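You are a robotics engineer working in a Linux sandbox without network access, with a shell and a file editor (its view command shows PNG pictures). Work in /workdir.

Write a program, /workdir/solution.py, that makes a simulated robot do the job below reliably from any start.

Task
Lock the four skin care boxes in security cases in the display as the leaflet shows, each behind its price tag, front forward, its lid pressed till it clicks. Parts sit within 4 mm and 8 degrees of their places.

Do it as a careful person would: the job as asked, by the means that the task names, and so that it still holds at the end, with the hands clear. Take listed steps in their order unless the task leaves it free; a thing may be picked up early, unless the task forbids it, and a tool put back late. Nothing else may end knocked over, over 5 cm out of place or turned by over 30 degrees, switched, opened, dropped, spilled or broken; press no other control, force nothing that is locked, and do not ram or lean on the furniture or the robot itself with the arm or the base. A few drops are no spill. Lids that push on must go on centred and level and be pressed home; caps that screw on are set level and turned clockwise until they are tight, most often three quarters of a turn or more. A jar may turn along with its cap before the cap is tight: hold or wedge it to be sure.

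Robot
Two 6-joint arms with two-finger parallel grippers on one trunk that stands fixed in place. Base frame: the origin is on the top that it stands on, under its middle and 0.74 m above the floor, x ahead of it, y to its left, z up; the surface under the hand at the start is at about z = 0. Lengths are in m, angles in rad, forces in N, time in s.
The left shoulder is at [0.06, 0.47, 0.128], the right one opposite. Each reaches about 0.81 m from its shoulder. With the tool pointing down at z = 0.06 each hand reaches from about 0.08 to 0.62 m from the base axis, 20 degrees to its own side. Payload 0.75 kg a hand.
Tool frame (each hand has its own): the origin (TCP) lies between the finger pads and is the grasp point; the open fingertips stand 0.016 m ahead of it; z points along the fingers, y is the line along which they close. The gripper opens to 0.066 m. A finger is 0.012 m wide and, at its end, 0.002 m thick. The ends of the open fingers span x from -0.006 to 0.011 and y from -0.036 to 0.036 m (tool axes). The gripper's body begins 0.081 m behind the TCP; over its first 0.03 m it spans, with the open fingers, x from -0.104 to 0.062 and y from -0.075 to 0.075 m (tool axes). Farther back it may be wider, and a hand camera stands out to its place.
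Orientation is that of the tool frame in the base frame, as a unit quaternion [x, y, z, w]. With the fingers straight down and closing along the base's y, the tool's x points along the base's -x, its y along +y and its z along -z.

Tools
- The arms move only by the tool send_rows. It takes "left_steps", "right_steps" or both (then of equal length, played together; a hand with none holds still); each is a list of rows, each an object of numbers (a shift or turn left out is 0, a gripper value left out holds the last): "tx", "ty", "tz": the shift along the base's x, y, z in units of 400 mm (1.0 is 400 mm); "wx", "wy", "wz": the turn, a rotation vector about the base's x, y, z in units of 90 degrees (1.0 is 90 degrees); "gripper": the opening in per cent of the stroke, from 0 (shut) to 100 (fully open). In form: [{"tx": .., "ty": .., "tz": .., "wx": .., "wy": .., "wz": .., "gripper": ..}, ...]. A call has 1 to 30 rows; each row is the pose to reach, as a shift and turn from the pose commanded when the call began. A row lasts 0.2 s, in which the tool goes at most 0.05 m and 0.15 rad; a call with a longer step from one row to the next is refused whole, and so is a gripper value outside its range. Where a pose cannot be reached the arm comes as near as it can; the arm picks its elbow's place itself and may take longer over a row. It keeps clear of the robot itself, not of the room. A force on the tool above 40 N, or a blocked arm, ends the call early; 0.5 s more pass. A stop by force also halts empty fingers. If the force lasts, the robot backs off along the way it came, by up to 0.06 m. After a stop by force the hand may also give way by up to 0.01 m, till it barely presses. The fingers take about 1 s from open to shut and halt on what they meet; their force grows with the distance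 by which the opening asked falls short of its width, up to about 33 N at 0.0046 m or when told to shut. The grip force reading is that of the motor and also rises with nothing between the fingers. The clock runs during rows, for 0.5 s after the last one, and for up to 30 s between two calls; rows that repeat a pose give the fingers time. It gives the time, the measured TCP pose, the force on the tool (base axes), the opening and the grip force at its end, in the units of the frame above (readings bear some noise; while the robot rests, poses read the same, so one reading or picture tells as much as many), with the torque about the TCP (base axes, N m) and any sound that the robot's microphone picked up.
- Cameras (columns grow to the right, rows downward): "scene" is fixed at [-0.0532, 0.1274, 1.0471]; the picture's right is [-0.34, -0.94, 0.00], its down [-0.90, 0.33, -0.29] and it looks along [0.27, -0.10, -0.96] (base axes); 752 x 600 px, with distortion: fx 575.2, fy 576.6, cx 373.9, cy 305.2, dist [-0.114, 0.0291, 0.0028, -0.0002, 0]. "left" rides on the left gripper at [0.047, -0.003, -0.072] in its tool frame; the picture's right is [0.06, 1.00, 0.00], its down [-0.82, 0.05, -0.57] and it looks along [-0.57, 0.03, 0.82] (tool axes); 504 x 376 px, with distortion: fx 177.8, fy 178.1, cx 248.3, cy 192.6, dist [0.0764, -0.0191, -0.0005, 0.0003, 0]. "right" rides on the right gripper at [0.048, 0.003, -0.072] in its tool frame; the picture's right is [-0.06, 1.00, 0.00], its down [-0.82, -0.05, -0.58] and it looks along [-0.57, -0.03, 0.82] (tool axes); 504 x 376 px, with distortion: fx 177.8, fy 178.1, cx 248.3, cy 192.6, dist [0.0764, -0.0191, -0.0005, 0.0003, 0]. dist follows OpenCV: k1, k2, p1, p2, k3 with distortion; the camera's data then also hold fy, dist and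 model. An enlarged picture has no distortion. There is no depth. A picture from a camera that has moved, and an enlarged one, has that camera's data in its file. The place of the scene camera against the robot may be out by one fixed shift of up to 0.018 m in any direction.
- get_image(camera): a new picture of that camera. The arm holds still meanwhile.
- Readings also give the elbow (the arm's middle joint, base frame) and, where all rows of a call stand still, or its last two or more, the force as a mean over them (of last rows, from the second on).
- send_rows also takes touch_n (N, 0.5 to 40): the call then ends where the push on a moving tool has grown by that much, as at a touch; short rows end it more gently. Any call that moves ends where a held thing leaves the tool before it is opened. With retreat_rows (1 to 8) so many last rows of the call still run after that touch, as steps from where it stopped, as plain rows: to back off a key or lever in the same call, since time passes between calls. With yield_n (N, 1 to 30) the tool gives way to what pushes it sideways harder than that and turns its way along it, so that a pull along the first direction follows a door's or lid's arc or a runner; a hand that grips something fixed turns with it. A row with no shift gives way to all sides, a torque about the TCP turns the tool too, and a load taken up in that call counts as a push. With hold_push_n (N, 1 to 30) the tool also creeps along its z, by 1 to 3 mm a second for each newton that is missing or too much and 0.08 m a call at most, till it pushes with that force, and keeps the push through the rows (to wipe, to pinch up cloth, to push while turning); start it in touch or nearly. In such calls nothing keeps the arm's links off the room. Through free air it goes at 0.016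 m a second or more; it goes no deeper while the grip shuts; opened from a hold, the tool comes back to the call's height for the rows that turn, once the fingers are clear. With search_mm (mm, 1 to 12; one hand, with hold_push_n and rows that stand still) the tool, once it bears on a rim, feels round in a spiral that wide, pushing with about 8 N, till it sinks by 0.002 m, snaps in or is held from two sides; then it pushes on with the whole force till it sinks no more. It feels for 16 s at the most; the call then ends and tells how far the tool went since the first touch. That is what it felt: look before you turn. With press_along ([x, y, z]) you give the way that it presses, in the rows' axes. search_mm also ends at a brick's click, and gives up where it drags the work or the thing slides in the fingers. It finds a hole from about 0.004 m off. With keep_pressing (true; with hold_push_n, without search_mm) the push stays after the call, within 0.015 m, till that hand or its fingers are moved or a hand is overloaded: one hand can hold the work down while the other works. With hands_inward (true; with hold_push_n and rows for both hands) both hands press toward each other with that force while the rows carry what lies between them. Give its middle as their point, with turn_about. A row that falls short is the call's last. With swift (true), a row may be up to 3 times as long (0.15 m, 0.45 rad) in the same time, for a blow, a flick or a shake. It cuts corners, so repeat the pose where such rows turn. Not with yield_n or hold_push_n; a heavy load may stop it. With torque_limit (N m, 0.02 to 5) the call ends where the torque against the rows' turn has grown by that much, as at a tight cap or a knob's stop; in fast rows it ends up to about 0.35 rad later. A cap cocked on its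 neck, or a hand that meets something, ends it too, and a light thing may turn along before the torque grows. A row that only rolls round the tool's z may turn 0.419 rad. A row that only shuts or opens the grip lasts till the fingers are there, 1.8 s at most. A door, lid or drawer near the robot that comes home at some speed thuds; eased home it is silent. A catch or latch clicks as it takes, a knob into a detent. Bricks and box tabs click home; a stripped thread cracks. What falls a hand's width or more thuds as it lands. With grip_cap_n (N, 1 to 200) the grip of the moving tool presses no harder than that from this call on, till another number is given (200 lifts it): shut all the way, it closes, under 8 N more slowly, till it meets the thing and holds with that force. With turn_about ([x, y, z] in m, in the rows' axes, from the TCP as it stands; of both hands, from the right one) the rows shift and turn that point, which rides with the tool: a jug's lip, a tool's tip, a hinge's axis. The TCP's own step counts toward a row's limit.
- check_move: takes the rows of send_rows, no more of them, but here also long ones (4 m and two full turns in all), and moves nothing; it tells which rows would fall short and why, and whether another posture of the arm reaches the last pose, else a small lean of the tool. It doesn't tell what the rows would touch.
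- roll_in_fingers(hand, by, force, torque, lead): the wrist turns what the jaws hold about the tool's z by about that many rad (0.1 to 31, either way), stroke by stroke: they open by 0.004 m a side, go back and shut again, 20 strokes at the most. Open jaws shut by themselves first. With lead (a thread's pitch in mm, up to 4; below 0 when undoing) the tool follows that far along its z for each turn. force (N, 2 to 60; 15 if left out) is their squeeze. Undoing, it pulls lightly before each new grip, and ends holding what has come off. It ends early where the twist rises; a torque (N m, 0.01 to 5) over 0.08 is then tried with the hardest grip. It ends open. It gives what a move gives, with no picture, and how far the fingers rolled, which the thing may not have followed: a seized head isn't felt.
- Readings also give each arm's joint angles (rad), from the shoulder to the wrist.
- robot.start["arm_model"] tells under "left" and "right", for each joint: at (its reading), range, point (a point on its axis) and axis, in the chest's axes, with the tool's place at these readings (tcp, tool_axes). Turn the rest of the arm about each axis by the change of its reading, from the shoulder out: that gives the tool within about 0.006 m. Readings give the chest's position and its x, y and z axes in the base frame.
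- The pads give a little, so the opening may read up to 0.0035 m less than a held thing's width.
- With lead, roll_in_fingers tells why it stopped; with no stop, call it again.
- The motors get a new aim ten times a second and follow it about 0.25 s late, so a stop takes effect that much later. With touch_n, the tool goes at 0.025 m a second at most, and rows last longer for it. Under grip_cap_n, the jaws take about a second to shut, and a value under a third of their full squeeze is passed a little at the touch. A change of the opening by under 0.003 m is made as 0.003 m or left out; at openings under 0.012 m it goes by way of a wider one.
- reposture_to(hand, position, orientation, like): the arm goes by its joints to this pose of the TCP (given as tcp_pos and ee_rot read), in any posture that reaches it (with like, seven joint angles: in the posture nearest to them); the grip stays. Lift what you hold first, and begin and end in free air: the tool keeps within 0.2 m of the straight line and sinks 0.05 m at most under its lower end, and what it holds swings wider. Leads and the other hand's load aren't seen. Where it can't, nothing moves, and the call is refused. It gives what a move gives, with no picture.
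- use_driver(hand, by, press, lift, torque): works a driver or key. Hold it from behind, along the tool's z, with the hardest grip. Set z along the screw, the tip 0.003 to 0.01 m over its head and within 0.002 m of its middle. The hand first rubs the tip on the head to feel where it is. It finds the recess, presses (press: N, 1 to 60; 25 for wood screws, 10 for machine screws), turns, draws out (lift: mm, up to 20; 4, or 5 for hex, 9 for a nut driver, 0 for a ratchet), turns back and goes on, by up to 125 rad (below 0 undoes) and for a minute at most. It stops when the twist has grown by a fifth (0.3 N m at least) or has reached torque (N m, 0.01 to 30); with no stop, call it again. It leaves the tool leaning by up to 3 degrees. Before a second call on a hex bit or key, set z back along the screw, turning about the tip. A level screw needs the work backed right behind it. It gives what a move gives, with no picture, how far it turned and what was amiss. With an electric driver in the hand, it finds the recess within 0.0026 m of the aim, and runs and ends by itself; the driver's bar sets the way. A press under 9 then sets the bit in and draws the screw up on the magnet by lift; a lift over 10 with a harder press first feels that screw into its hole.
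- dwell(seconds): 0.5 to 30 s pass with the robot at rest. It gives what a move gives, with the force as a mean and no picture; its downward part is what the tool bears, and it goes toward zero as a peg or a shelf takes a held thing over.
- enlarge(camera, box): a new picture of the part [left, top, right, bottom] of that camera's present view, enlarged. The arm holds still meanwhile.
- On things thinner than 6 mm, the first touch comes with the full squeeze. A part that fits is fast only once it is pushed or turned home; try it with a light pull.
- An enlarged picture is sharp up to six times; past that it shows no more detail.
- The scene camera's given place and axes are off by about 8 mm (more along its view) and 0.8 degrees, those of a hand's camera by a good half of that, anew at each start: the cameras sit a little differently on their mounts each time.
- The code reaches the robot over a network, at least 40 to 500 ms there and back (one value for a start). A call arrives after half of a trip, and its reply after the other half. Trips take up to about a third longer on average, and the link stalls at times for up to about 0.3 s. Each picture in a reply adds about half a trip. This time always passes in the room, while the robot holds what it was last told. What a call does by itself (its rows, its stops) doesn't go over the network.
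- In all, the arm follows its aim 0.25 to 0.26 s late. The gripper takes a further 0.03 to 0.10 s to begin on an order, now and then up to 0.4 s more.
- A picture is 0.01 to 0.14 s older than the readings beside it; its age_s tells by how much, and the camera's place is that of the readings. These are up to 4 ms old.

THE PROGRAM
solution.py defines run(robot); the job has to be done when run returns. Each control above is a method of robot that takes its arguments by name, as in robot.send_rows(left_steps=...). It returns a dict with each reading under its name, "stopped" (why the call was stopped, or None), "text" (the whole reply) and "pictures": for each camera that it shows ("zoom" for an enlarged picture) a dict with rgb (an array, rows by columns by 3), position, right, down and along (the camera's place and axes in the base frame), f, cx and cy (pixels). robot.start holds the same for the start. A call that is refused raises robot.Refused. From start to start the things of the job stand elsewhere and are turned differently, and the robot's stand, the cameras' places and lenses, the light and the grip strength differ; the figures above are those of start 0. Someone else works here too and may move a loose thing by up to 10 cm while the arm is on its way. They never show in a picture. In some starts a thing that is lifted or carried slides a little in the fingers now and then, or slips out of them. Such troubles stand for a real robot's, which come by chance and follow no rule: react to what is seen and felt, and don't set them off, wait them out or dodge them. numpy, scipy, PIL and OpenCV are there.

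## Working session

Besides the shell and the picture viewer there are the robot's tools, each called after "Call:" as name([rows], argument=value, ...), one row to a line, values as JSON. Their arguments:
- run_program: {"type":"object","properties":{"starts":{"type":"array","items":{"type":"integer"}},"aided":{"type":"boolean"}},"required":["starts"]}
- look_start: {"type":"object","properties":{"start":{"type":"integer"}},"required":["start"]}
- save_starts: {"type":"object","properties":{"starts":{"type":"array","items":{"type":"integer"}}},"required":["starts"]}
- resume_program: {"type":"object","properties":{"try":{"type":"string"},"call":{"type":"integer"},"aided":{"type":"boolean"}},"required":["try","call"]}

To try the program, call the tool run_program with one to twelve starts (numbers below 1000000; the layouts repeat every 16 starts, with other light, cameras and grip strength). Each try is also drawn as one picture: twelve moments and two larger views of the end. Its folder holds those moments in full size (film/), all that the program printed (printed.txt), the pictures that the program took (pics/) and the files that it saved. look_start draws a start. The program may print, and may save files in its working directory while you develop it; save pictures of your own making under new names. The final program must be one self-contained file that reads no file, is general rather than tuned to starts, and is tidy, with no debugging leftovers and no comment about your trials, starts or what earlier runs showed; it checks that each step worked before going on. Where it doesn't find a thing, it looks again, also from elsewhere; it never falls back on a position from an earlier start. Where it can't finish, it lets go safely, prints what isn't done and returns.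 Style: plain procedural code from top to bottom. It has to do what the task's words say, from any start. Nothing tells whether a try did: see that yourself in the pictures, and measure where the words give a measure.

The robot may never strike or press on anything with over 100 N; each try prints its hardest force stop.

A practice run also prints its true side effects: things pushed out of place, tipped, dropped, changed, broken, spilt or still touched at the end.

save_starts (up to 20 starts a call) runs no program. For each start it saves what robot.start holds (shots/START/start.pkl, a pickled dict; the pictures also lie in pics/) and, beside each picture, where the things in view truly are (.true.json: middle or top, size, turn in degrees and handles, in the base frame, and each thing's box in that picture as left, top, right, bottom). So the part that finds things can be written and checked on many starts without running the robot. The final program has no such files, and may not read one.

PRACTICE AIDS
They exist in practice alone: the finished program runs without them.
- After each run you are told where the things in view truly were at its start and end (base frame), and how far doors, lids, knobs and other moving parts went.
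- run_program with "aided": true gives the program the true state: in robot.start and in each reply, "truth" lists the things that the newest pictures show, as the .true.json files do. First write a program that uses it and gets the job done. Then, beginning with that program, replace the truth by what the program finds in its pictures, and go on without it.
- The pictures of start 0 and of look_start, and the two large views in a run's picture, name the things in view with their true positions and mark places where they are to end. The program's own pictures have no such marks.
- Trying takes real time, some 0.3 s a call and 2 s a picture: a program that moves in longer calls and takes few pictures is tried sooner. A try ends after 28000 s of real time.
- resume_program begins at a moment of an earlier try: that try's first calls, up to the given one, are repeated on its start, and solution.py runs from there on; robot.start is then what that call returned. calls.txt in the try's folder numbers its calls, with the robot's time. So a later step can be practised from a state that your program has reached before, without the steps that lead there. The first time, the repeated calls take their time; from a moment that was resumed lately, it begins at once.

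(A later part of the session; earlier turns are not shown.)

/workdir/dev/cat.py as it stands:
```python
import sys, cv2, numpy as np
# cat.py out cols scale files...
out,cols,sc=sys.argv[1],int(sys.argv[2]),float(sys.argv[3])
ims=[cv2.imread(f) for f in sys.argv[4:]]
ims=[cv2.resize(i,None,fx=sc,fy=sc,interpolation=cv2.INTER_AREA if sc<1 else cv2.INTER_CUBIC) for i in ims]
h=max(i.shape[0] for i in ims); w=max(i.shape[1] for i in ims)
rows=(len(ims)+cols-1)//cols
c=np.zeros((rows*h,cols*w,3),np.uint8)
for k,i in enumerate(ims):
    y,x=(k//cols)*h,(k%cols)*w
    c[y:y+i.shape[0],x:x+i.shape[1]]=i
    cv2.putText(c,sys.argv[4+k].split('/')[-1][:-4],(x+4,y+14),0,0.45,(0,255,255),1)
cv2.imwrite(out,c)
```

View /workdir/view/a.png

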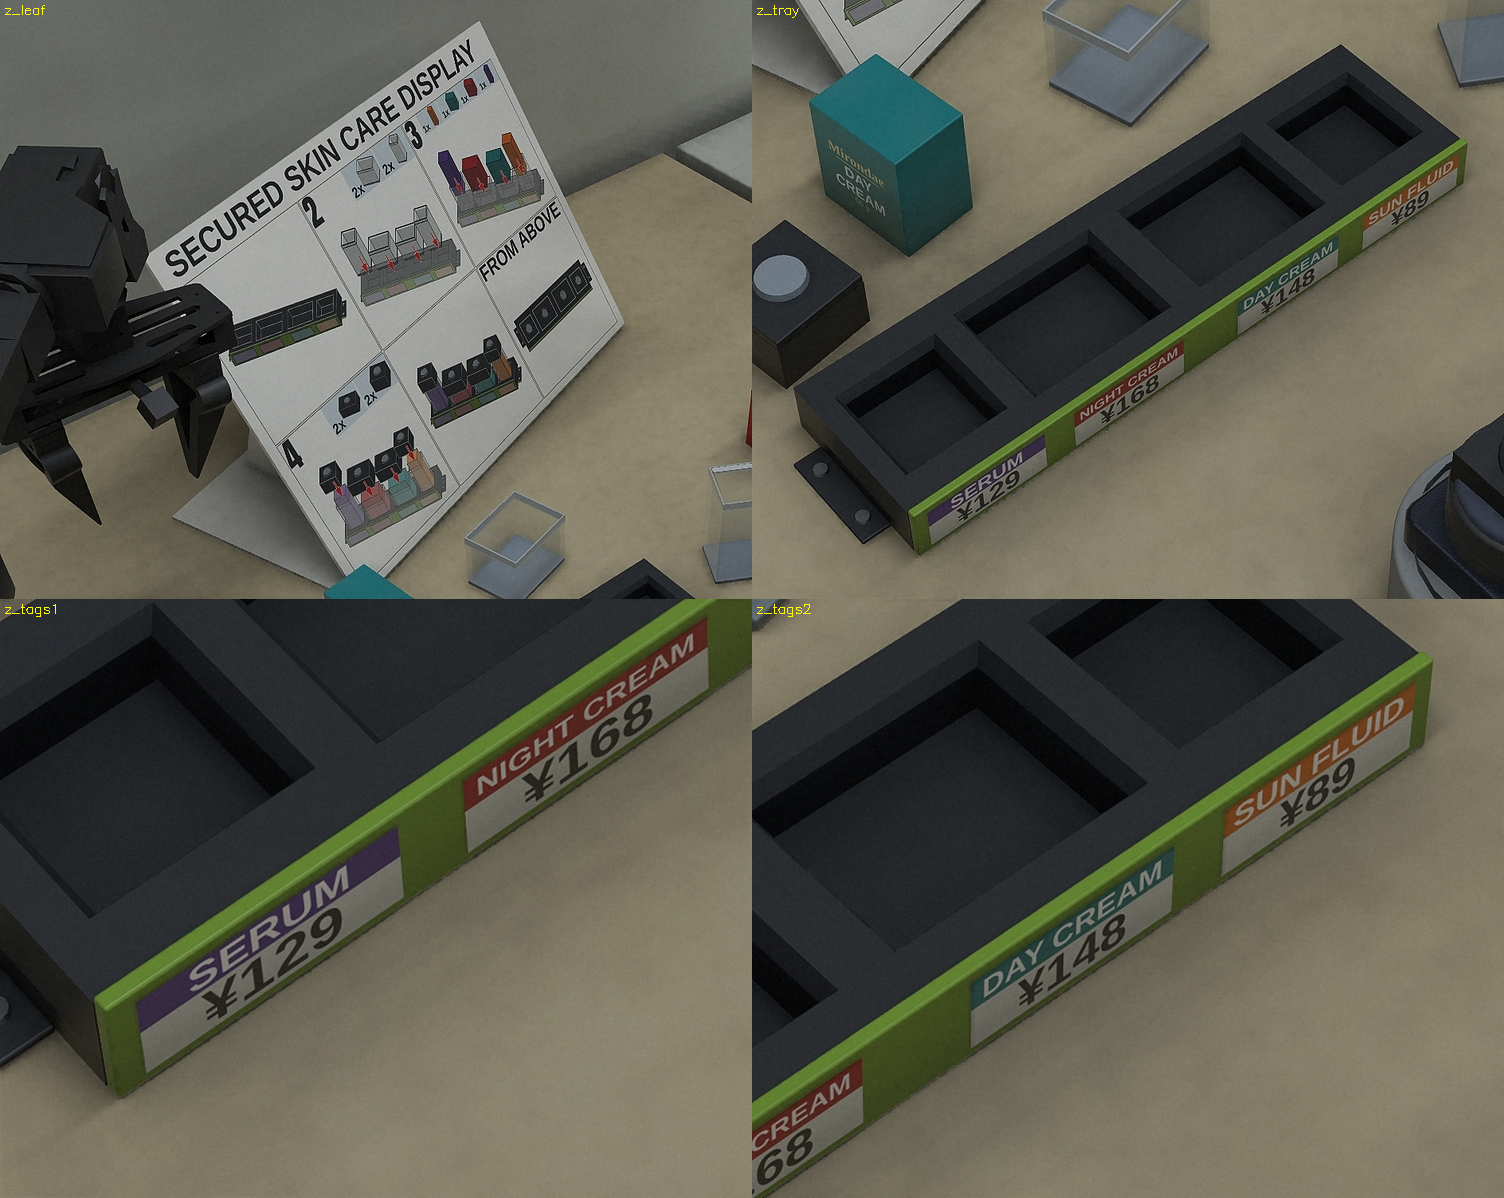

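View /workdir/view/b.png

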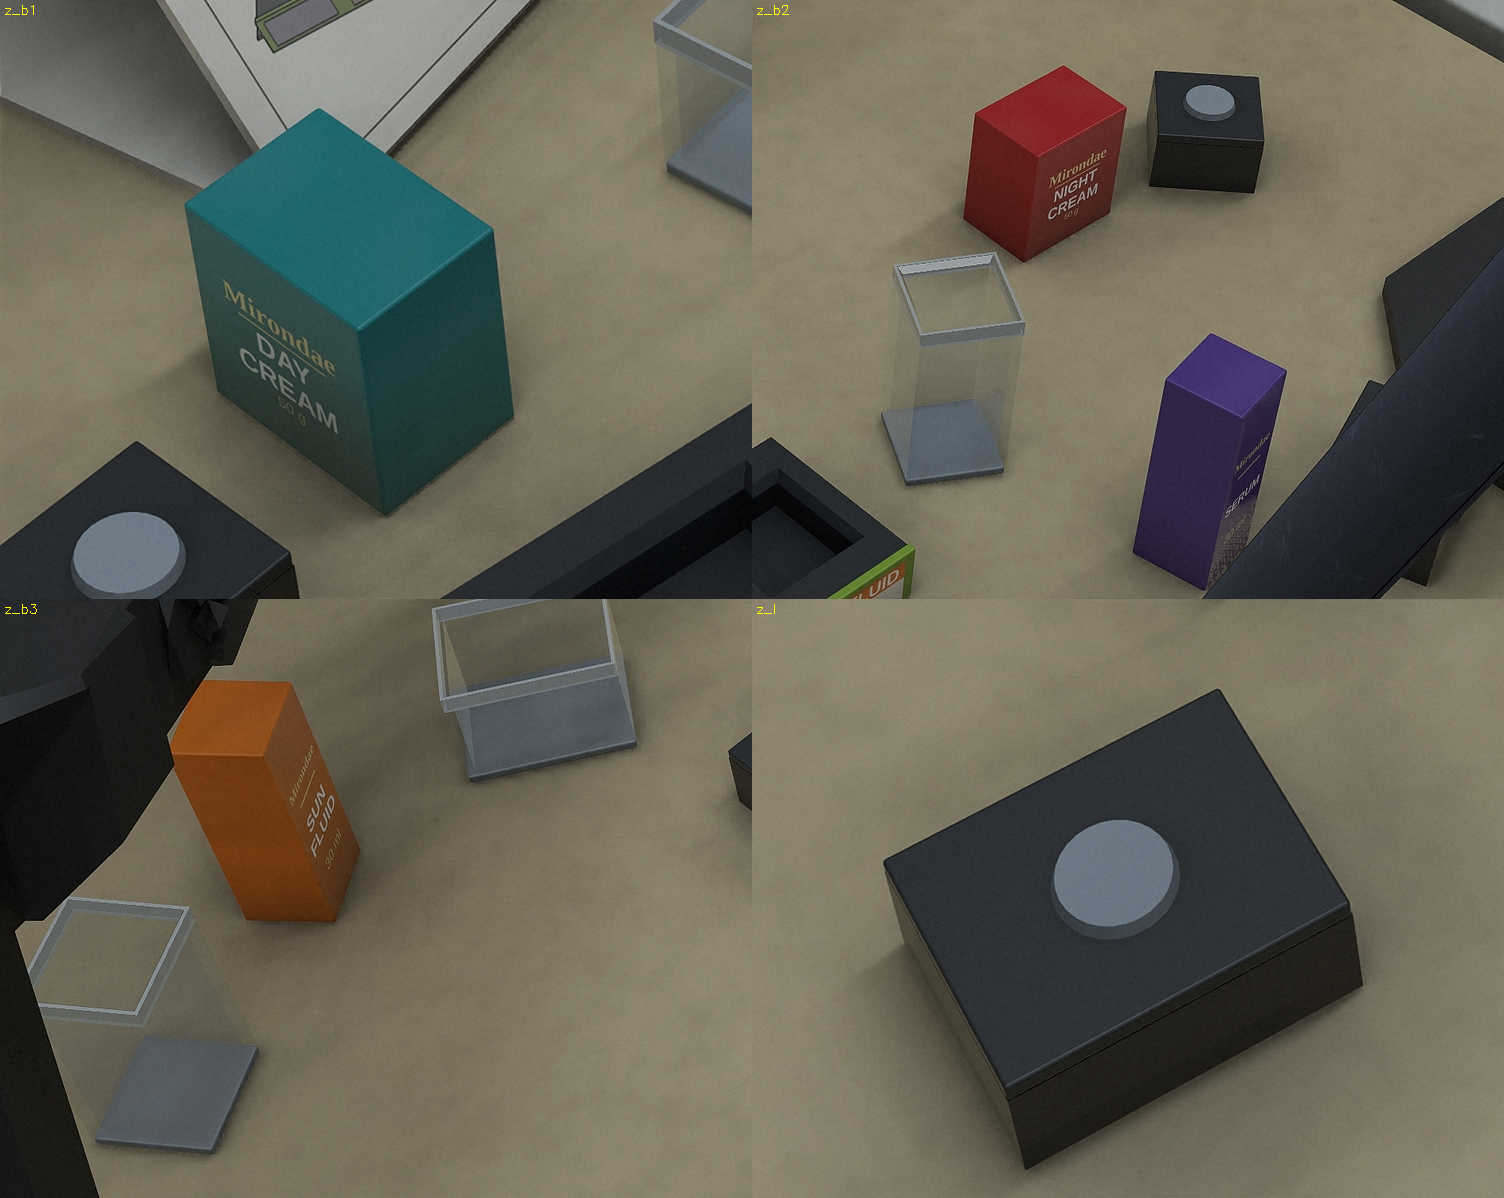

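```bash
cd /workdir; cat > solution.py <<'E'
import numpy as np, cv2, time, pickle, os
from scipy.spatial.transform import Rotation as Rot
def down(yaw):
    return Rot.from_euler('z',yaw).as_matrix()@np.diag([-1.,1,-1])
def run(robot):
    print(os.getcwd(), os.cpu_count(), os.listdir('.'), os.path.exists('/workdir/dev'))
    st=robot.start
    cmd={h:(np.array(st[h+'_tcp_pos']),Rot.from_quat(st[h+'_ee_rot']).as_matrix()) for h in ('left','right')}
    log=[]
    def go(h,p,R,g=None,step=0.04,hold=1,**kw):
        p0,R0=cmd[h]; p=np.array(p,float)
        d=p-p0; w=Rot.from_matrix(R@R0.T).as_rotvec()
        n=int(max(1,np.ceil(np.linalg.norm(d)/step),np.ceil(np.linalg.norm(w)/0.14)))
        rows=[]
        for i in list(range(1,n+1))+[n]*hold:
            a=d*i/n/0.4; b=w*i/n/(np.pi/2)
            row=dict(tx=a[0],ty=a[1],tz=a[2],wx=b[0],wy=b[1],wz=b[2])
            row={k:float(v) for k,v in row.items()}
            if g is not None: row['gripper']=g
            rows.append(row)
        t=time.time()
        r=robot.send_rows(**{h+'_steps':rows},**kw)
        cmd[h]=(p,R)
        e=np.array(r[h+'_tcp_pos'])-p; er=Rot.from_matrix(Rot.from_quat(r[h+'_ee_rot']).as_matrix()@R.T).as_rotvec()
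        print(h,'go',p.round(4),'err mm',(e*1000).round(1),'deg',np.degrees(er).round(2),'F',r[h+'_force'],r[h+'_joint angles'],'t %.1f'%(time.time()-t),r['stopped'],list(r['pictures']))
        log.append(r)
        return r
    r=go('left',[0.26,0.12,0.2],down(-np.pi/2)); print(r['text']); print(r.keys())
    t=time.time(); r=robot.get_image(camera='left'); print(time.time()-t, r['text'], r.keys()); log.append(r)
    t=time.time(); r=robot.enlarge(camera='left',box=[100,0,400,220]); print(time.time()-t, r['text'], r.keys()); log.append(r)
    r=go('left',[0.24,0.08,0.15],down(-np.pi/2))
    for i in range(1,8): go('left',[0.24+0.001*i,0.08,0.15],down(-np.pi/2))
    for i in range(1,8): go('left',[0.247-0.001*i,0.08,0.15],down(-np.pi/2))
    for i in range(1,6): go('left',[0.24,0.08,0.15-0.002*i],down(-np.pi/2))
    for i in range(1,6): go('left',[0.24,0.08,0.14+0.002*i],down(-np.pi/2))
    t=time.time(); r=robot.dwell(seconds=2); print(time.time()-t, r['text'])
    r=robot.check_move(left_steps=[dict(ty=-0.5)]); print(r)
    r=robot.check_move(left_steps=[dict(ty=-0.4,tz=0.15)]); print(r)
    t=time.time(); r=robot.reposture_to(hand='left',position=[0.24,0.10,0.15],orientation=list(Rot.from_matrix(down(-np.pi/2)).as_quat())); print(time.time()-t, r['text'])
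    pickle.dump(log,open('log.pkl','wb'))
E
```

```text
(no output)
```

Call:
run_program(starts=[1])

```text
start 1: the program ran to its end; ended at 31 s after 32 calls; force stops 0; side effects: none; picture: runs/004_start1/film.png
truly, at the start (base frame, m): tall security case middle [0.339, 0.383, 0.043], turned 133.0 degrees; serum box middle [0.115, -0.245, 0.049], turned -80.0 degrees; wide security case middle [0.407, 0.199, 0.025], turned -114.0 degrees; night cream box middle [0.299, -0.35, 0.031], turned -92.0 degrees; wide security case middle [0.328, -0.074, 0.025], turned -75.0 degrees; day cream box middle [0.33, 0.059, 0.031], turned -172.0 degrees; tall security case middle [0.223, -0.211, 0.043], turned -120.0 degrees; sun fluid box middle [0.395, 0.309, 0.049], turned -42.0 degrees; tall lock lid middle [0.302, 0.136, 0.017], turned -81.0 degrees; wide lock lid middle [0.117, 0.225, 0.017], turned -99.0 degrees; wide lock lid middle [0.077, -0.326, 0.017], turned -71.0 degrees; tall lock lid middle [0.279, -0.44, 0.017], turned 43.0 degrees; security case leaflet middle [0.537, -0.127, 0.133], turned -71.0 degrees; shelf divider middle [0.285, -0.85, 0.037], turned -90.0 degrees
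truly, at the end (base frame, m): tall security case middle [0.339, 0.383, 0.043], turned 133.0 degrees; serum box middle [0.115, -0.245, 0.049], turned -80.0 degrees; wide security case middle [0.407, 0.199, 0.025], turned -114.0 degrees; night cream box middle [0.299, -0.35, 0.031], turned -92.0 degrees; wide security case middle [0.328, -0.074, 0.025], turned -75.0 degrees; day cream box middle [0.33, 0.059, 0.031], turned -172.0 degrees; tall security case middle [0.223, -0.211, 0.043], turned -120.0 degrees; sun fluid box middle [0.395, 0.309, 0.049], turned -42.0 degrees; tall lock lid middle [0.302, 0.136, 0.017], turned -81.0 degrees; wide lock lid middle [0.117, 0.225, 0.017], turned -99.0 degrees; wide lock lid middle [0.077, -0.326, 0.017], turned -71.0 degrees; tall lock lid middle [0.279, -0.44, 0.017], turned 43.0 degrees; security case leaflet middle [0.537, -0.127, 0.133], turned -71.0 degrees; shelf divider middle [0.285, -0.85, 0.037], turned -90.0 degrees
e []
3.6898369789123535 clock: 30.3
left_tcp_pos: [0.2383, 0.083, 0.1478]
left_ee_rot: [0.708, 0.707, -0.006, -0.011]
left_force: [-0.3, 2.2, -1.2]
left_mean force: [-1.32, 3.12, -2.14]
left_moment: [-0.18, -0.11, 0.01]
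left_width: 0.0659
left_grip_force: 0.0
left_joint angles: [1.129, 0.26, 0.0, 1.496, 0.019, 1.403, -0.447]
left_elbow: [0.118, 0.3481, 0.4032]
right_tcp_pos: [0.3956, -0.4709, 0.2135]
right_ee_rot: [0.0, 1.0, 0.001, -0.007]
right_force: [-0.3, 0.5, -0.3]
right_mean force: [-0.1, 0.08, 0.08]
right_moment: [0.01, -0.05, 0.02]
right_width: 0.0659
right_grip_force: 0.0
right_joint angles: [-0.003, -0.068, 0.0, 1.7, 0.002, 1.525, -0.005]
right_elbow: [0.0989, -0.4701, 0.4308]
chest position: [-0.0001, -0.0, 0.128]
chest axes: [[1.0, 0.0, 0.0], [0.0, 1.0, 0.0], [0.0, 0.0, 1.0]]
{'stopped': None, 'text': 'left hand would fall short: row 1 (row 1: the arm is stretched; short by 0.055 m and 0.0 rad; no clear posture reaches the last pose from here; it does with the tool turned by [-0.524, 0.0, 0.0] rad about the base axes)', 'left hand would fall short': 'row 1 (row 1: the arm is stretched; short by 0.055 m and 0.0 rad; no clear posture reaches the last pose from here; it does with the tool turned by [-0.524, 0.0, 0.0] rad about the base axes)', 'pictures': {}}
{'stopped': None, 'text': 'left hand would fall short: row 1 (row 1: the arm is stretched; short by 0.042 m and 0.0 rad; no clear posture reaches the last pose from here; it does with the tool turned by [-0.367, -0.367, 0.017] rad about the base axes)', 'left hand would fall short': 'row 1 (row 1: the arm is stretched; short by 0.042 m and 0.0 rad; no clear posture reaches the last pose from here; it does with the tool turned by [-0.367, -0.367, 0.017] rad about the base axes)', 'pictures': {}}
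1.2324714660644531 clock: 31.3
left_tcp_pos: [0.239, 0.0991, 0.1348]
left_ee_rot: [0.708, 0.706, 0.005, -0.019]
left_force: [2.6, -6.6, 0.8]
left_moment: [0.12, 0.08, 0.0]
left_width: 0.0659
left_grip_force: 0.0
left_joint angles: [1.121, 0.237, 0.0, 1.574, 0.003, 1.37, -0.454]
left_elbow: [0.116, 0.355, 0.406]
right_tcp_pos: [0.3956, -0.4709, 0.2134]
right_ee_rot: [0.0, 1.0, 0.001, -0.007]
right_force: [0.1, 0.7, 0.1]
right_moment: [-0.03, 0.01, -0.01]
right_width: 0.0659
right_grip_force: 0.1
right_joint angles: [-0.003, -0.068, 0.0, 1.7, 0.002, 1.525, -0.005]
right_elbow: [0.0989, -0.4701, 0.4308]
chest position: [-0.0001, -0.0, 0.128]
chest axes: [[1.0, 0.0, 0.0], [0.0, 1.0, 0.0], [0.0, 0.0, 1.0]]
```

```bash
cd /workdir; cat runs/004*/printed.txt | cut -c1-400; ls runs/004*/pics | head -20
```

```text
/workdir/runs/004_start1 2 ['.link', 'solution.py', 'printed.txt', 'pics'] True
left go [0.26 0.12 0.2 ] err mm [ 0.2 -1.2 -6.6] deg [0.97 1.78 0.16] F [2.4, -4.5, 0.1] [1.044, 0.176, 0.0, 1.463, 0.017, 1.536, -0.525] t 4.6 None []
clock: 3.2
left_tcp_pos: [0.2602, 0.1188, 0.1934]
left_ee_rot: [0.706, 0.708, -0.005, -0.017]
left_force: [2.4, -4.5, 0.1]
left_moment: [0.08, -0.04, -0.02]
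left_width: 0.0659
left_grip_force: 0.1
left_joint angles: [1.044, 0.176, 0.0, 1.463, 0.017, 1.536, -0.525]
left_elbow: [0.1157, 0.3741, 0.413]
right_tcp_pos: [0.3959, -0.4708, 0.2136]
right_ee_rot: [-0.001, 1.0, 0.0, -0.005]
right_force: [-0.4, 0.1, -0.8]
right_moment: [-0.01, -0.11, 0.04]
right_width: 0.0659
right_grip_force: 0.0
right_joint angles: [-0.002, -0.07, 0.0, 1.7, 0.0, 1.522, -0.003]
right_elbow: [0.0989, -0.4701, 0.4308]
left joints allow a turn about the tool's z of: [2.443, -3.491]
chest position: [-0.0001, -0.0, 0.128]
chest axes: [[1.0, 0.0, 0.0], [0.0, 1.0, 0.0], [0.0, 0.0, 1.0]]
dict_keys(['stopped', 'text', 'clock', 'left_tcp_pos', 'left_ee_rot', 'left_force', 'left_moment', 'left_width', 'left_grip_force', 'left_joint angles', 'left_elbow', 'right_tcp_pos', 'right_ee_rot', 'right_force', 'right_moment', 'right_width', 'right_grip_force', 'right_joint angles', 'right_elbow', "left joints allow a turn about the tool's z of", 'chest position', 'chest axes', 'pictures'])
1.3858106136322021 taken dict_keys(['stopped', 'text', 'taken', 'pictures'])
1.109895944595337 1.75 times; it has an f, cx and cy of its own dict_keys(['stopped', 'text', '1.75 times; it has an f, cx and cy of its own', 'pictures'])
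left go [0.24 0.08 0.15] err mm [-0.5  1.6  6.9] deg [-0.41  0.89 -0.16] F [0.1, 0.7, 1.7] [1.129, 0.25, 0.0, 1.482, 0.017, 1.412, -0.449] t 1.6 None []
left go [0.241 0.08  0.15 ] err mm [-1.5  1.5  5.8] deg [-0.41  1.05 -0.16] F [0.0, 0.4, 1.4] [1.129, 0.251, 0.0, 1.482, 0.017, 1.412, -0.449] t 1.3 None []
left go [0.242 0.08  0.15 ] err mm [-2.5  1.6  5. ] deg [-0.32  0.97 -0.16] F [-0.7, 1.4, 0.4] [1.129, 0.253, 0.0, 1.482, 0.017, 1.41, -0.449] t 2.3 None []
left go [0.243 0.08  0.15 ] err mm [-2.6  1.7  3.9] deg [-0.16  1.13 -0.  ] F [-1.6, 3.4, -0.3] [1.127, 0.257, 0.0, 1.482, 0.019, 1.41, -0.449] t 1.1 None []
left go [0.244 0.08  0.15 ] err mm [-2.1  2.2  3.5] deg [-0.08  1.05 -0.  ] F [-1.5, 4.1, -0.2] [1.124, 0.257, 0.0, 1.482, 0.019, 1.41, -0.45] t 0.9 None []
left go [0.245 0.08  0.15 ] err mm [-2.3  2.4  3.6] deg [-0.16  1.13 -0.  ] F [-3.3, 4.9, -1.4] [1.122, 0.257, 0.0, 1.48, 0.019, 1.41, -0.452] t 1.4 None []
left go [0.246 0.08  0.15 ] err mm [-2.4  2.8  3.8] deg [-0.16  1.13 -0.  ] F [-2.2, 4.9, -1.2] [1.119, 0.257, 0.0, 1.48, 0.019, 1.41, -0.456] t 1.5 None []
left go [0.247 0.08  0.15 ] err mm [-2.7  3.   3.7] deg [-0.16  1.13 -0.  ] F [-2.8, 4.1, -1.4] [1.117, 0.258, 0.0, 1.478, 0.019, 1.41, -0.456] t 1.0 None []
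left go [0.246 0.08  0.15 ] err mm [-1.6  2.8  3.8] deg [-0.16  1.13 -0.  ] F [-2.6, 3.8, -0.6] [1.117, 0.258, 0.0, 1.478, 0.019, 1.412, -0.456] t 2.6 None []
left go [0.245 0.08  0.15 ] err mm [-0.6  2.8  3.8] deg [-0.16  1.13 -0.  ] F [-0.4, 1.3, 1.0] [1.117, 0.258, 0.0, 1.478, 0.019, 1.412, -0.456] t 1.5 None []
left go [0.244 0.08  0.15 ] err mm [0.4 2.7 3.7] deg [-0.16  1.13 -0.  ] F [0.2, 1.9, 1.5] [1.117, 0.258, 0.0, 1.478, 0.019, 1.412, -0.456] t 1.2 None []
left go [0.243 0.08  0.15 ] err mm [0.4 2.2 3.5] deg [-0.16  1.13 -0.16] F [-0.5, 1.1, 0.7] [1.121, 0.258, 0.0, 1.478, 0.019, 1.412, -0.456] t 1.5 None []
left go [0.242 0.08  0.15 ] err mm [0.3 1.7 3.5] deg [-0.16  1.13 -0.16] F [0.2, 0.2, 1.4] [1.122, 0.258, 0.0, 1.478, 0.019, 1.41, -0.454] t 1.4 None []
left go [0.241 0.08  0.15 ] err mm [0.7 1.3 3.3] deg [-0.16  1.13 -0.16] F [0.8, -1.6, 1.8] [1.124, 0.258, 0.0, 1.478, 0.019, 1.41, -0.452] t 1.4 None []
left go [0.24 0.08 0.15] err mm [0.7 1.1 3.1] deg [-0.08  1.05 -0.16] F [1.6, -2.3, 1.6] [1.127, 0.258, 0.0, 1.478, 0.019, 1.41, -0.45] t 2.1 None []
left go [0.24  0.08  0.148] err mm [0.5 0.8 4.4] deg [-0.16  1.13 -0.16] F [0.9, -1.9, 3.2] [1.127, 0.26, 0.0, 1.48, 0.019, 1.407, -0.449] t 1.4 None []
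left go [0.24  0.08  0.146] err mm [0.4 1.4 4.1] deg [-0.08  1.22 -0.16] F [1.5, -2.4, 2.8] [1.127, 0.26, 0.0, 1.489, 0.019, 1.401, -0.449] t 1.5 None []
left go [0.24  0.08  0.144] err mm [0.1 1.6 4.3] deg [-0.08  1.05 -0.16] F [0.4, -2.1, 1.8] [1.127, 0.26, 0.0, 1.496, 0.019, 1.395, -0.449] t 1.4 None []
left go [0.24  0.08  0.142] err mm [0.2 1.8 4.2] deg [-0.16  1.13 -0.16] F [1.2, -2.6, 1.9] [1.127, 0.26, 0.0, 1.501, 0.019, 1.386, -0.449] t 1.4 None []
left go [0.24 0.08 0.14] err mm [-0.2  1.5  4.7] deg [-0.32  1.13 -0.16] F [-0.4, -2.4, 2.0] [1.127, 0.26, 0.0, 1.506, 0.019, 1.381, -0.449] t 1.4 None []
left go [0.24  0.08  0.142] err mm [-0.2  1.5  2.5] deg [-0.16  1.13 -0.16] F [-0.5, 1.2, -0.2] [1.127, 0.26, 0.0, 1.506, 0.019, 1.381, -0.449] t 2.1 None []
left go [0.24  0.08  0.144] err mm [-1.1  2.3  0.7] deg [-0.08  1.22 -0.16] F [-1.0, 3.1, -1.0] [1.129, 0.26, 0.0, 1.506, 0.019, 1.386, -0.449] t 1.2 None []
left go [0.24  0.08  0.146] err mm [-1.3  2.7 -1.1] deg [ 0.16  1.3  -0.16] F [-1.5, 3.3, -2.0] [1.129, 0.26, 0.0, 1.506, 0.019, 1.389, -0.449] t 1.1 None []
left go [0.24  0.08  0.148] err mm [-1.8  3.8 -2.5] deg [ 0.49  1.46 -0.16] F [-0.9, 4.4, -2.1] [1.129, 0.26, 0.0, 1.503, 0.019, 1.398, -0.449] t 1.4 None []
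left go [0.24 0.08 0.15] err mm [-1.6  3.4 -2.9] deg [ 0.49  1.46 -0.08] F [-1.9, 4.1, -2.7] [1.129, 0.26, 0.0, 1.497, 0.019, 1.403, -0.449] t 1.5 None []
3.6898369789123535 clock: 30.3
left_tcp_pos: [0.2383, 0.083, 0.1478]
left_ee_rot: [0.708, 0.707, -0.006, -0.011]
left_force: [-0.3, 2.2, -1.2]
left_mean force: [-1.32, 3.12, -2.14]
left_moment: [-0.18, -0.11, 0.01]
left_width: 0.0659
left_grip_force: 0.0
left_joint angles: [1.129, 0.26, 0.0, 1.496, 0.019, 1.403, -0.447]
left_elbow: [0.118, 0.3481, 0.4032]
right_tcp_pos: [0.3956, -0.4709, 0.2135]
right_ee_rot: [0.0, 1.0, 0.001, -0.007]
right_force: [-0.3, 0.5, -0.3]
right_mean force: [-0.1, 0.08, 0.08]
right_moment: [0.01, -0.05, 0.02]
right_width: 0.0659
right_grip_force: 0.0
right_joint angles: [-0.003, -0.068, 0.0, 1.7, 0.002, 1.525, -0.005]
right_elbow: [0.0989, -0.4701, 0.4308]
chest position: [-0.0001, -0.0, 0.128]
chest axes: [[1.0, 0.0, 0.0], [0.0, 1.0, 0.0], [0.0, 0.0, 1.0]]
{'stopped': None, 'text': 'left hand would fall short: row 1 (row 1: the arm is stretched; short by 0.055 m and 0.0 rad; no clear posture reaches the last pose from here; it does with the tool turned by [-0.524, 0.0, 0.0] rad about the base axes)', 'left hand would fall short': 'row 1 (row 1: the arm is stretched; short by 0.055 m and 0.0 rad; no clear posture reaches the last pose from here; it d
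{'stopped': None, 'text': 'left hand would fall short: row 1 (row 1: the arm is stretched; short by 0.042 m and 0.0 rad; no clear posture reaches the last pose from here; it does with the tool turned by [-0.367, -0.367, 0.017] rad about the base axes)', 'left hand would fall short': 'row 1 (row 1: the arm is stretched; short by 0.042 m and 0.0 rad; no clear posture reaches the last pose from here;
1.2324714660644531 clock: 31.3
left_tcp_pos: [0.239, 0.0991, 0.1348]
left_ee_rot: [0.708, 0.706, 0.005, -0.019]
left_force: [2.6, -6.6, 0.8]
left_moment: [0.12, 0.08, 0.0]
left_width: 0.0659
left_grip_force: 0.0
left_joint angles: [1.121, 0.237, 0.0, 1.574, 0.003, 1.37, -0.454]
left_elbow: [0.116, 0.355, 0.406]
right_tcp_pos: [0.3956, -0.4709, 0.2134]
right_ee_rot: [0.0, 1.0, 0.001, -0.007]
right_force: [0.1, 0.7, 0.1]
right_moment: [-0.03, 0.01, -0.01]
right_width: 0.0659
right_grip_force: 0.1
right_joint angles: [-0.003, -0.068, 0.0, 1.7, 0.002, 1.525, -0.005]
right_elbow: [0.0989, -0.4701, 0.4308]
chest position: [-0.0001, -0.0, 0.128]
chest axes: [[1.0, 0.0, 0.0], [0.0, 1.0, 0.0], [0.0, 0.0, 1.0]]
000_left.json
000_left.png
000_right.json
000_right.png
000_scene.json
000_scene.png
002_left.json
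002_left.png
003_zoom.json
003_zoom.png
```

```bash
cd /workdir/runs/004_start1; python3 ../../dev/cat.py ../../view/a.png 2 1.3 pics/002_left.png pics/003_zoom.png; cat pics/002_left.json pics/003_zoom.json; cat calls.txt | head -8; ls -la . 
```

```text
{"position": [0.2601, 0.1663, 0.2661], "right": [0.9975, 0.0641, -0.03], "down": [0.0699, -0.8269, 0.5579], "along": [0.011, -0.5586, -0.8294], "f": 177.8, "cx": 248.3, "cy": 192.6, "fy": 178.1, "dist": [0.0764, -0.0191, -0.0005, 0.0003, 0], "model": "radial", "age_s": 0.037}{"position": [0.2601, 0.1663, 0.2661], "right": [0.9975, 0.0641, -0.0301], "down": [0.07, -0.8268, 0.558], "along": [0.0109, -0.5587, -0.8293], "f": 311.6, "cx": 249.4, "cy": 317.4, "age_s": 0.038}1 3.2 s send_rows
2 3.2 s get_image
3 3.3 s enlarge
4 4.5 s send_rows
5 5.5 s send_rows
6 6.5 s send_rows
7 7.5 s send_rows
8 8.4 s send_rows
total 2144
drwxr-xr-x 4 agent agent    4096 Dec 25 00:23 .
drwxr-xr-x 5 agent agent    4096 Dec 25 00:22 ..
-rw-r--r-- 1 agent agent     621 Jan  1  1970 calls.txt
drwxr-xr-x 2 agent agent    4096 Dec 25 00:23 film
-rw-r--r-- 1 agent agent  973174 Jan  1  1970 film.png
-rw-r--r-- 1 agent agent 1184824 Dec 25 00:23 log.pkl
drwxr-xr-x 2 agent agent    4096 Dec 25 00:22 pics
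-rw-r--r-- 1 agent agent    8015 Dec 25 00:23 printed.txt
-rw-r--r-- 1 agent agent    2487 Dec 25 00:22 solution.py
```

View /workdir/view/a.png

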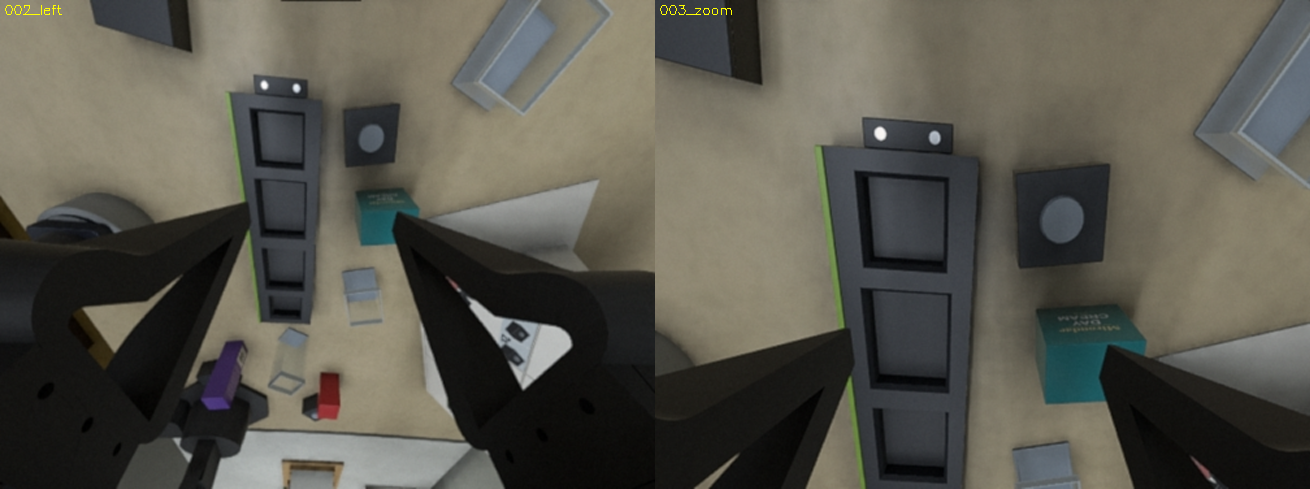

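```bash
cd /workdir; cat > dev/kin.py <<'E'
import numpy as np
from scipy.spatial.transform import Rotation
SH={'left':np.array([0.06,0.47,0.128]),'right':np.array([0.06,-0.47,0.128])}
L1=np.hypot(0.3,0.06); AL=np.arctan2(0.06,0.3); L2=0.3; L3=0.1997
def Rz(a): c,s=np.cos(a),np.sin(a); return np.array([[c,-s,0],[s,c,0],[0,0,1.]])
def Ry(a): c,s=np.cos(a),np.sin(a); return np.array([[c,0,s],[0,1.,0],[-s,0,c]])
def Rx(a): c,s=np.cos(a),np.sin(a); return np.array([[1.,0,0],[0,c,-s],[0,s,c]])
def pose(p=(0,0,0),R=np.eye(3)):
    T=np.eye(4); T[:3,:3]=R; T[:3,3]=p; return T
def inv(T): return pose(-T[:3,:3].T@T[:3,3],T[:3,:3].T)
def rv(R): return Rotation.from_matrix(R).as_rotvec()
def ex(w): return Rotation.from_rotvec(w).as_matrix()
def fk(h,q):
    A=Rz(q[0]); B=A@Ry(q[1]+q[2]); R=B@Rz(q[3])@Ry(q[4])@Rz(q[5])
    return pose(SH[h]+L1*(A@Ry(q[1]+AL))[:,2]+L2*B[:,2]+L3*R[:,2],R)
def ik(h,T):
    w=T[:3,3]-L3*T[:3,2]-SH[h]; r=np.hypot(w[0],w[1]); d=np.linalg.norm(w)
    c=(d*d-L1*L1-L2*L2)/(2*L1*L2)
    if abs(c)>1: return None
    e=np.arccos(c); u=np.arctan2(r,w[2])-np.arctan2(L2*np.sin(e),L1+L2*c)
    q0=np.arctan2(w[1],w[0]); M=(Rz(q0)@Ry(u+e)).T@T[:3,:3]
    return np.array([q0,u-AL,e+AL,np.arctan2(M[1,2],M[0,2]),np.arccos(np.clip(M[2,2],-1,1)),np.arctan2(M[2,1],-M[2,0])])
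def down(yaw,tilt=0): return Rz(yaw)@Ry(np.pi)@Ry(-tilt)
def read(r,h): return pose(r[h+'_tcp_pos'],Rotation.from_quat(r[h+'_ee_rot']).as_matrix())
E
cat > dev/rig.py <<'E'
import numpy as np, pickle, time
from kin import *
class Rig:
    def __init__(s,robot):
        s.r=robot; s.cmd={}; s.log=[]; s.last=robot.start
    def repose(s,h,T):
        r=s.r.reposture_to(hand=h,position=[float(v) for v in T[:3,3]],orientation=[float(v) for v in Rotation.from_matrix(T[:3,:3]).as_quat()])
        s.cmd[h]=T; s.last=r; s.log.append(dict(kind='move',h=h,cmd=T,r=r)); return r
    def go(s,h,T,g=None,step=0.04,hold=0,**kw):
        T0=s.cmd[h]; q0=ik(h,T0); q1=ik(h,T)
        n=1
        while True:
            Ts=[fk(h,q0+(q1-q0)*i/n) for i in range(n+1)]
            if all(np.linalg.norm(a[:3,3]-b[:3,3])<step and np.linalg.norm(rv(a[:3,:3]@b[:3,:3].T))<0.145 for a,b in zip(Ts,Ts[1:])): break
            n+=1
        Ts=Ts[1:]+[T]*hold
        while Ts:
            rows=[]; T0=s.cmd[h]
            for U in Ts[:20]:
                v=np.r_[(U[:3,3]-T0[:3,3])/0.4,rv(U[:3,:3]@T0[:3,:3].T)/(np.pi/2)]
                row=dict(zip(['tx','ty','tz','wx','wy','wz'],map(float,v)))
                if g is not None: row['gripper']=g
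                rows.append(row)
            r=s.r.send_rows(**{h+'_steps':rows},**kw)
            s.cmd[h]=U; Ts=Ts[20:]
            if r['stopped']: print('STOPPED',r['text'])
        s.last=r; s.log.append(dict(kind='move',h=h,cmd=T,r=r)); return r
    def pic(s,cam,box=None,tag=''):
        r=s.r.get_image(camera=cam) if box is None else s.r.enlarge(camera=cam,box=[int(v) for v in box])
        p=list(r['pictures'].values())[0]
        s.log.append(dict(kind='pic',cam=cam,p=p,r=s.last,tag=tag,truth=r.get('truth'),cmd=dict(s.cmd),box=box)); return p
    def save(s): pickle.dump(dict(start=s.r.start,log=s.log),open('log.pkl','wb'))
def proj(p,X):
    d=np.array(X)-p['position']; z=d@p['along']
    x,y=d@p['right']/z,d@p['down']/z
    k=p.get('dist',np.zeros(5)); r2=x*x+y*y; g=1+k[0]*r2+k[1]*r2*r2
    return np.array([p['cx']+p['f']*x*g,p['cy']+p['f']*y*g])
E
cat > solution.py <<'E'
import sys; sys.path.insert(0,'/workdir/dev')
from rig import *
def run(robot):
    g=Rig(robot); rng=np.random.default_rng(0)
    truth=robot.start['truth']
    for h,sg in(('left',1),('right',-1)):
        g.repose(h,pose([0.25,0.3*sg,0.25],down(-0.7*sg)))
        g.go(h,pose([0.12,0.7*sg,0.25],down(1.3*sg)))
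    p=g.pic('scene')
    pts=[t['centre'] for t in truth if 'leaf' not in t['name'] and abs(t['centre'][1])<0.6]+[[0.23,y,0.02] for y in(-0.09,0.02,0.13)]
    for X in pts:
        u=proj(p,X); g.pic('scene',[u[0]-55,u[1]-44,u[0]+55,u[1]+44])
    for h,sg in(('left',1),('right',-1)):
        for i in range(9):
            T=pose([0.22+rng.uniform(-.05,.05),0.02+sg*rng.uniform(0.02,.15),rng.uniform(0.12,0.2)],down(rng.uniform(-2.8,1.2)*sg,rng.choice([0,0,0.4])))
            if i==0: T=pose([0.23,0.02+sg*0.09,0.13],down(-np.pi/2*sg))
            if ik(h,T) is None or ik(h,T)[2]<0.6: continue
            if i==0: g.go(h,pose(T[:3,3]+[0,0,0.1],T[:3,:3]))
            g.go(h,T); g.pic(h)
            if i<2:
                q=ik(h,T)
                for j in range(6):
                    for s in(1,-1):
                        d=np.zeros(6); d[j]=0.04*s
                        g.go(h,fk(h,q+d)); g.go(h,T)
                        if i==0: g.pic(h,tag=f'j{j} {s}')
        g.go(h,pose([0.25,0.3*sg,0.25],down(-0.7*sg)))
        g.go(h,pose([0.12,0.7*sg,0.25],down(1.3*sg)))
    g.save()
E
python3 - <<'E'
import sys; sys.path.insert(0,'/workdir/dev')
from kin import *
import pickle
for r in pickle.load(open('/workdir/runs/004_start1/log.pkl','rb'))[3:8]:
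    T=read(r,'left'); q=ik('left',T); print(q.round(3), r['left_joint angles'], np.abs(fk('left',q)-T).max())
print(down(0,0.4))
E
```

```text
[-1.13   0.248  1.482 -0.017  1.412  0.446] [1.129, 0.25, 0.0, 1.482, 0.017, 1.412, -0.449] 1.1102230246251565e-16
[-1.129  0.249  1.484 -0.02   1.41   0.448] [1.129, 0.251, 0.0, 1.482, 0.017, 1.412, -0.449] 3.3306690738754696e-16
[-1.13   0.25   1.485 -0.018  1.408  0.447] [1.129, 0.253, 0.0, 1.482, 0.017, 1.41, -0.449] 2.220446049250313e-16
[-1.127  0.254  1.483 -0.019  1.41   0.447] [1.127, 0.257, 0.0, 1.482, 0.019, 1.41, -0.449] 2.220446049250313e-16
[-1.124  0.255  1.483 -0.017  1.41   0.449] [1.124, 0.257, 0.0, 1.482, 0.019, 1.41, -0.45] 1.3877787807814457e-16
[[-0.92106099  0.          0.38941834]
 [ 0.          1.          0.        ]
 [-0.38941834  0.         -0.92106099]]
```

Call:
run_program(starts=[0,10], aided=true)

```text
start 0: the program ran to its end; ended at 258 s after 188 calls; force stops 0; side effects: none; picture: runs/005_start0/film.png
truly, at the start (base frame, m): tall security case middle [0.379, 0.322, 0.043], turned -42.0 degrees; serum box middle [0.135, -0.181, 0.049], turned -103.0 degrees; wide security case middle [0.374, 0.198, 0.025], turned -44.0 degrees; night cream box middle [0.425, -0.262, 0.031], turned -73.0 degrees; wide security case middle [0.389, -0.042, 0.025], turned -119.0 degrees; day cream box middle [0.337, 0.099, 0.031], turned 111.0 degrees; tall security case middle [0.242, -0.235, 0.043], turned -109.0 degrees; sun fluid box middle [0.276, 0.419, 0.049], turned 160.0 degrees; tall lock lid middle [0.068, 0.194, 0.017], turned -19.0 degrees; wide lock lid middle [0.203, 0.341, 0.017], turned -88.0 degrees; wide lock lid middle [0.069, -0.291, 0.017], turned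 -51.0 degrees; tall lock lid middle [0.27, -0.435, 0.017], turned -136.0 degrees; security case leaflet middle [0.576, 0.099, 0.133], turned -89.0 degrees
truly, at the end (base frame, m): tall security case middle [0.379, 0.322, 0.043], turned -42.0 degrees; serum box middle [0.135, -0.181, 0.049], turned -103.0 degrees; wide security case middle [0.374, 0.198, 0.025], turned -44.0 degrees; night cream box middle [0.425, -0.262, 0.031], turned -73.0 degrees; wide security case middle [0.389, -0.042, 0.025], turned -119.0 degrees; day cream box middle [0.337, 0.099, 0.031], turned 111.0 degrees; tall security case middle [0.242, -0.235, 0.043], turned -109.0 degrees; sun fluid box middle [0.276, 0.419, 0.049], turned 160.0 degrees; tall lock lid middle [0.068, 0.194, 0.017], turned -19.0 degrees; wide lock lid middle [0.203, 0.341, 0.017], turned -88.0 degrees; wide lock lid middle [0.069, -0.291, 0.017], turned -51.0 degrees; tall lock lid middle [0.27, -0.435, 0.017], turned -136.0 degrees; shelf divider middle [0.285, -0.85, 0.037], turned -90.0 degrees; shelf divider middle [0.285, -0.892, 0.037], turned -90.0 degrees; shelf divider middle [0.285, -0.934, 0.037], turned -90.0 degrees; shelf ticket middle [0.21, -1.022, 0.03], turned -90.0 degrees

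start 10: the program ran to its end; ended at 176 s after 188 calls; force stops 0; side effects: none; picture: runs/005_start10/film.png
truly, at the start (base frame, m): tall security case middle [0.301, 0.38, 0.043], turned -60.0 degrees; serum box middle [0.094, -0.137, 0.049], turned -152.0 degrees; wide security case middle [0.33, 0.213, 0.025], turned -1.0 degrees; night cream box middle [0.351, -0.337, 0.031], turned 85.0 degrees; wide security case middle [0.319, -0.086, 0.025], turned -61.0 degrees; day cream box middle [0.311, 0.094, 0.031], turned 128.0 degrees; tall security case middle [0.272, -0.234, 0.043], turned -100.0 degrees; sun fluid box middle [0.369, 0.318, 0.049], turned -123.0 degrees; tall lock lid middle [0.225, 0.25, 0.017], turned -89.0 degrees; wide lock lid middle [0.222, 0.383, 0.017], turned -76.0 degrees; wide lock lid middle [0.12, -0.276, 0.017], turned -112.0 degrees; tall lock lid middle [0.252, -0.305, 0.017], turned -4.0 degrees; security case leaflet middle [0.504, 0.017, 0.133], turned -94.0 degrees
truly, at the end (base frame, m): tall security case middle [0.301, 0.38, 0.043], turned -60.0 degrees; serum box middle [0.094, -0.137, 0.049], turned -152.0 degrees; wide security case middle [0.33, 0.213, 0.025], turned -1.0 degrees; night cream box middle [0.351, -0.337, 0.031], turned 85.0 degrees; wide security case middle [0.319, -0.086, 0.025], turned -61.0 degrees; day cream box middle [0.304, 0.012, 0.031], turned 128.0 degrees; tall security case middle [0.272, -0.234, 0.043], turned -100.0 degrees; sun fluid box middle [0.369, 0.318, 0.049], turned -123.0 degrees; tall lock lid middle [0.225, 0.25, 0.017], turned -89.0 degrees; wide lock lid middle [0.222, 0.383, 0.017], turned -76.0 degrees; wide lock lid middle [0.12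, -0.276, 0.017], turned -112.0 degrees; tall lock lid middle [0.252, -0.305, 0.017], turned -4.0 degrees; shelf divider middle [0.285, -0.85, 0.037], turned -90.0 degrees; shelf divider middle [0.285, -0.892, 0.037], turned -90.0 degrees; shelf divider middle [0.285, -0.934, 0.037], turned -90.0 degrees; shelf ticket middle [0.21, -1.022, 0.03], turned -90.0 degrees
```

```bash
cd /workdir; ls -la --time-style=full-iso runs/00[56]*/ | grep -E "solution|log|runs"
```

```text
runs/005_start0/:
-rw-r--r-- 1 agent agent 48669682 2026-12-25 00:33:23.268189218 +0000 log.pkl
-rw-r--r-- 1 agent agent     1405 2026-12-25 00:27:12.705810560 +0000 solution.py
runs/005_start10/:
-rw-r--r-- 1 agent agent 48640407 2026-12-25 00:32:14.524186319 +0000 log.pkl
-rw-r--r-- 1 agent agent     1405 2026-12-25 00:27:13.328608106 +0000 solution.py
```

```bash
cd /workdir/runs/005_start0; ls pics/*.png | tr '\n' ' ' | cut -c1-900; python3 ../../dev/cat.py ../../view/a.png 2 1 pics/0{19,20,21}_zoom.png pics/008_zoom.png; python3 ../../dev/cat.py ../../view/b.png 3 0.7 pics/0{06,07,09,10,11,12,13,14,15}_zoom.png
```

```text
pics/000_left.png pics/000_right.png pics/000_scene.png pics/007_scene.png pics/008_zoom.png pics/009_zoom.png pics/010_zoom.png pics/011_zoom.png pics/012_zoom.png pics/013_zoom.png pics/014_zoom.png pics/016_zoom.png pics/017_zoom.png pics/018_zoom.png pics/019_zoom.png pics/020_zoom.png pics/021_zoom.png pics/022_zoom.png pics/024_zoom.png pics/029_left.png pics/033_left.png pics/036_left.png pics/040_left.png pics/044_left.png pics/047_left.png pics/051_left.png pics/054_left.png pics/058_left.png pics/061_left.png pics/065_left.png pics/068_left.png pics/072_left.png pics/074_left.png pics/106_left.png pics/108_left.png pics/111_left.png pics/115_left.png pics/117_left.png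 pics/120_left.png pics/122_left.png pics/130_right.png pics/133_right.png pics/137_right.png pics/140_right.png pics/143_right.png pics/147_right.png pics/150_right.png pics/153_right.png pics/157_right.png pics/1[ WARN:0@0.007] global loadsave.cpp:275 findDecoder imread_('pics/006_zoom.png'): can't open/read file: check file path/integrity
[ WARN:0@0.007] global loadsave.cpp:275 findDecoder imread_('pics/007_zoom.png'): can't open/read file: check file path/integrity
[ WARN:0@0.083] global loadsave.cpp:275 findDecoder imread_('pics/015_zoom.png'): can't open/read file: check file path/integrity
Traceback (most recent call last):
  File "/workdir/runs/005_start0/../../dev/cat.py", line 5, in <module>
    ims=[cv2.resize(i,None,fx=sc,fy=sc,interpolation=cv2.INTER_AREA if sc<1 else cv2.INTER_CUBIC) for i in ims]
         ~~~~~~~~~~^^^^^^^^^^^^^^^^^^^^^^^^^^^^^^^^^^^^^^^^^^^^^^^^^^^^^^^^^^^^^^^^^^^^^^^^^^^^^^
cv2.error: OpenCV(4.12.0) /io/opencv/modules/imgproc/src/resize.cpp:4208: error: (-215:Assertion failed) !ssize.empty() in function 'resize'
```

```bash
cd /workdir/runs/005_start0; head -34 calls.txt | tr '\n' ';'; python3 ../../dev/cat.py ../../view/a.png 2 1 pics/0{21,22,24}_zoom.png pics/010_zoom.png; python3 ../../dev/cat.py ../../view/b.png 3 0.7 pics/0{08,09,11,12,13,14,16,17,18}_zoom.png
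```

```text
1 1.6 s reposture_to;2 5.3 s send_rows;3 7.2 s reposture_to;4 11.0 s send_rows;5 11.5 s get_image;6 12.2 s enlarge;7 12.9 s enlarge;8 13.6 s enlarge;9 14.3 s enlarge;10 15.1 s enlarge;11 15.8 s enlarge;12 16.5 s enlarge;13 17.2 s enlarge;14 18.0 s enlarge;15 18.7 s enlarge;16 19.4 s enlarge;17 20.1 s enlarge;18 20.8 s enlarge;19 21.6 s enlarge;20 22.3 s enlarge;21 27.5 s send_rows;22 29.5 s send_rows;23 31.1 s send_rows;24 31.6 s get_image;25 33.0 s send_rows;26 34.3 s send_rows;27 34.8 s get_image;28 36.5 s send_rows;29 37.7 s send_rows;30 38.1 s get_image;31 39.6 s send_rows;32 40.9 s send_rows;33 41.4 s get_image;34 42.8 s send_rows;
```

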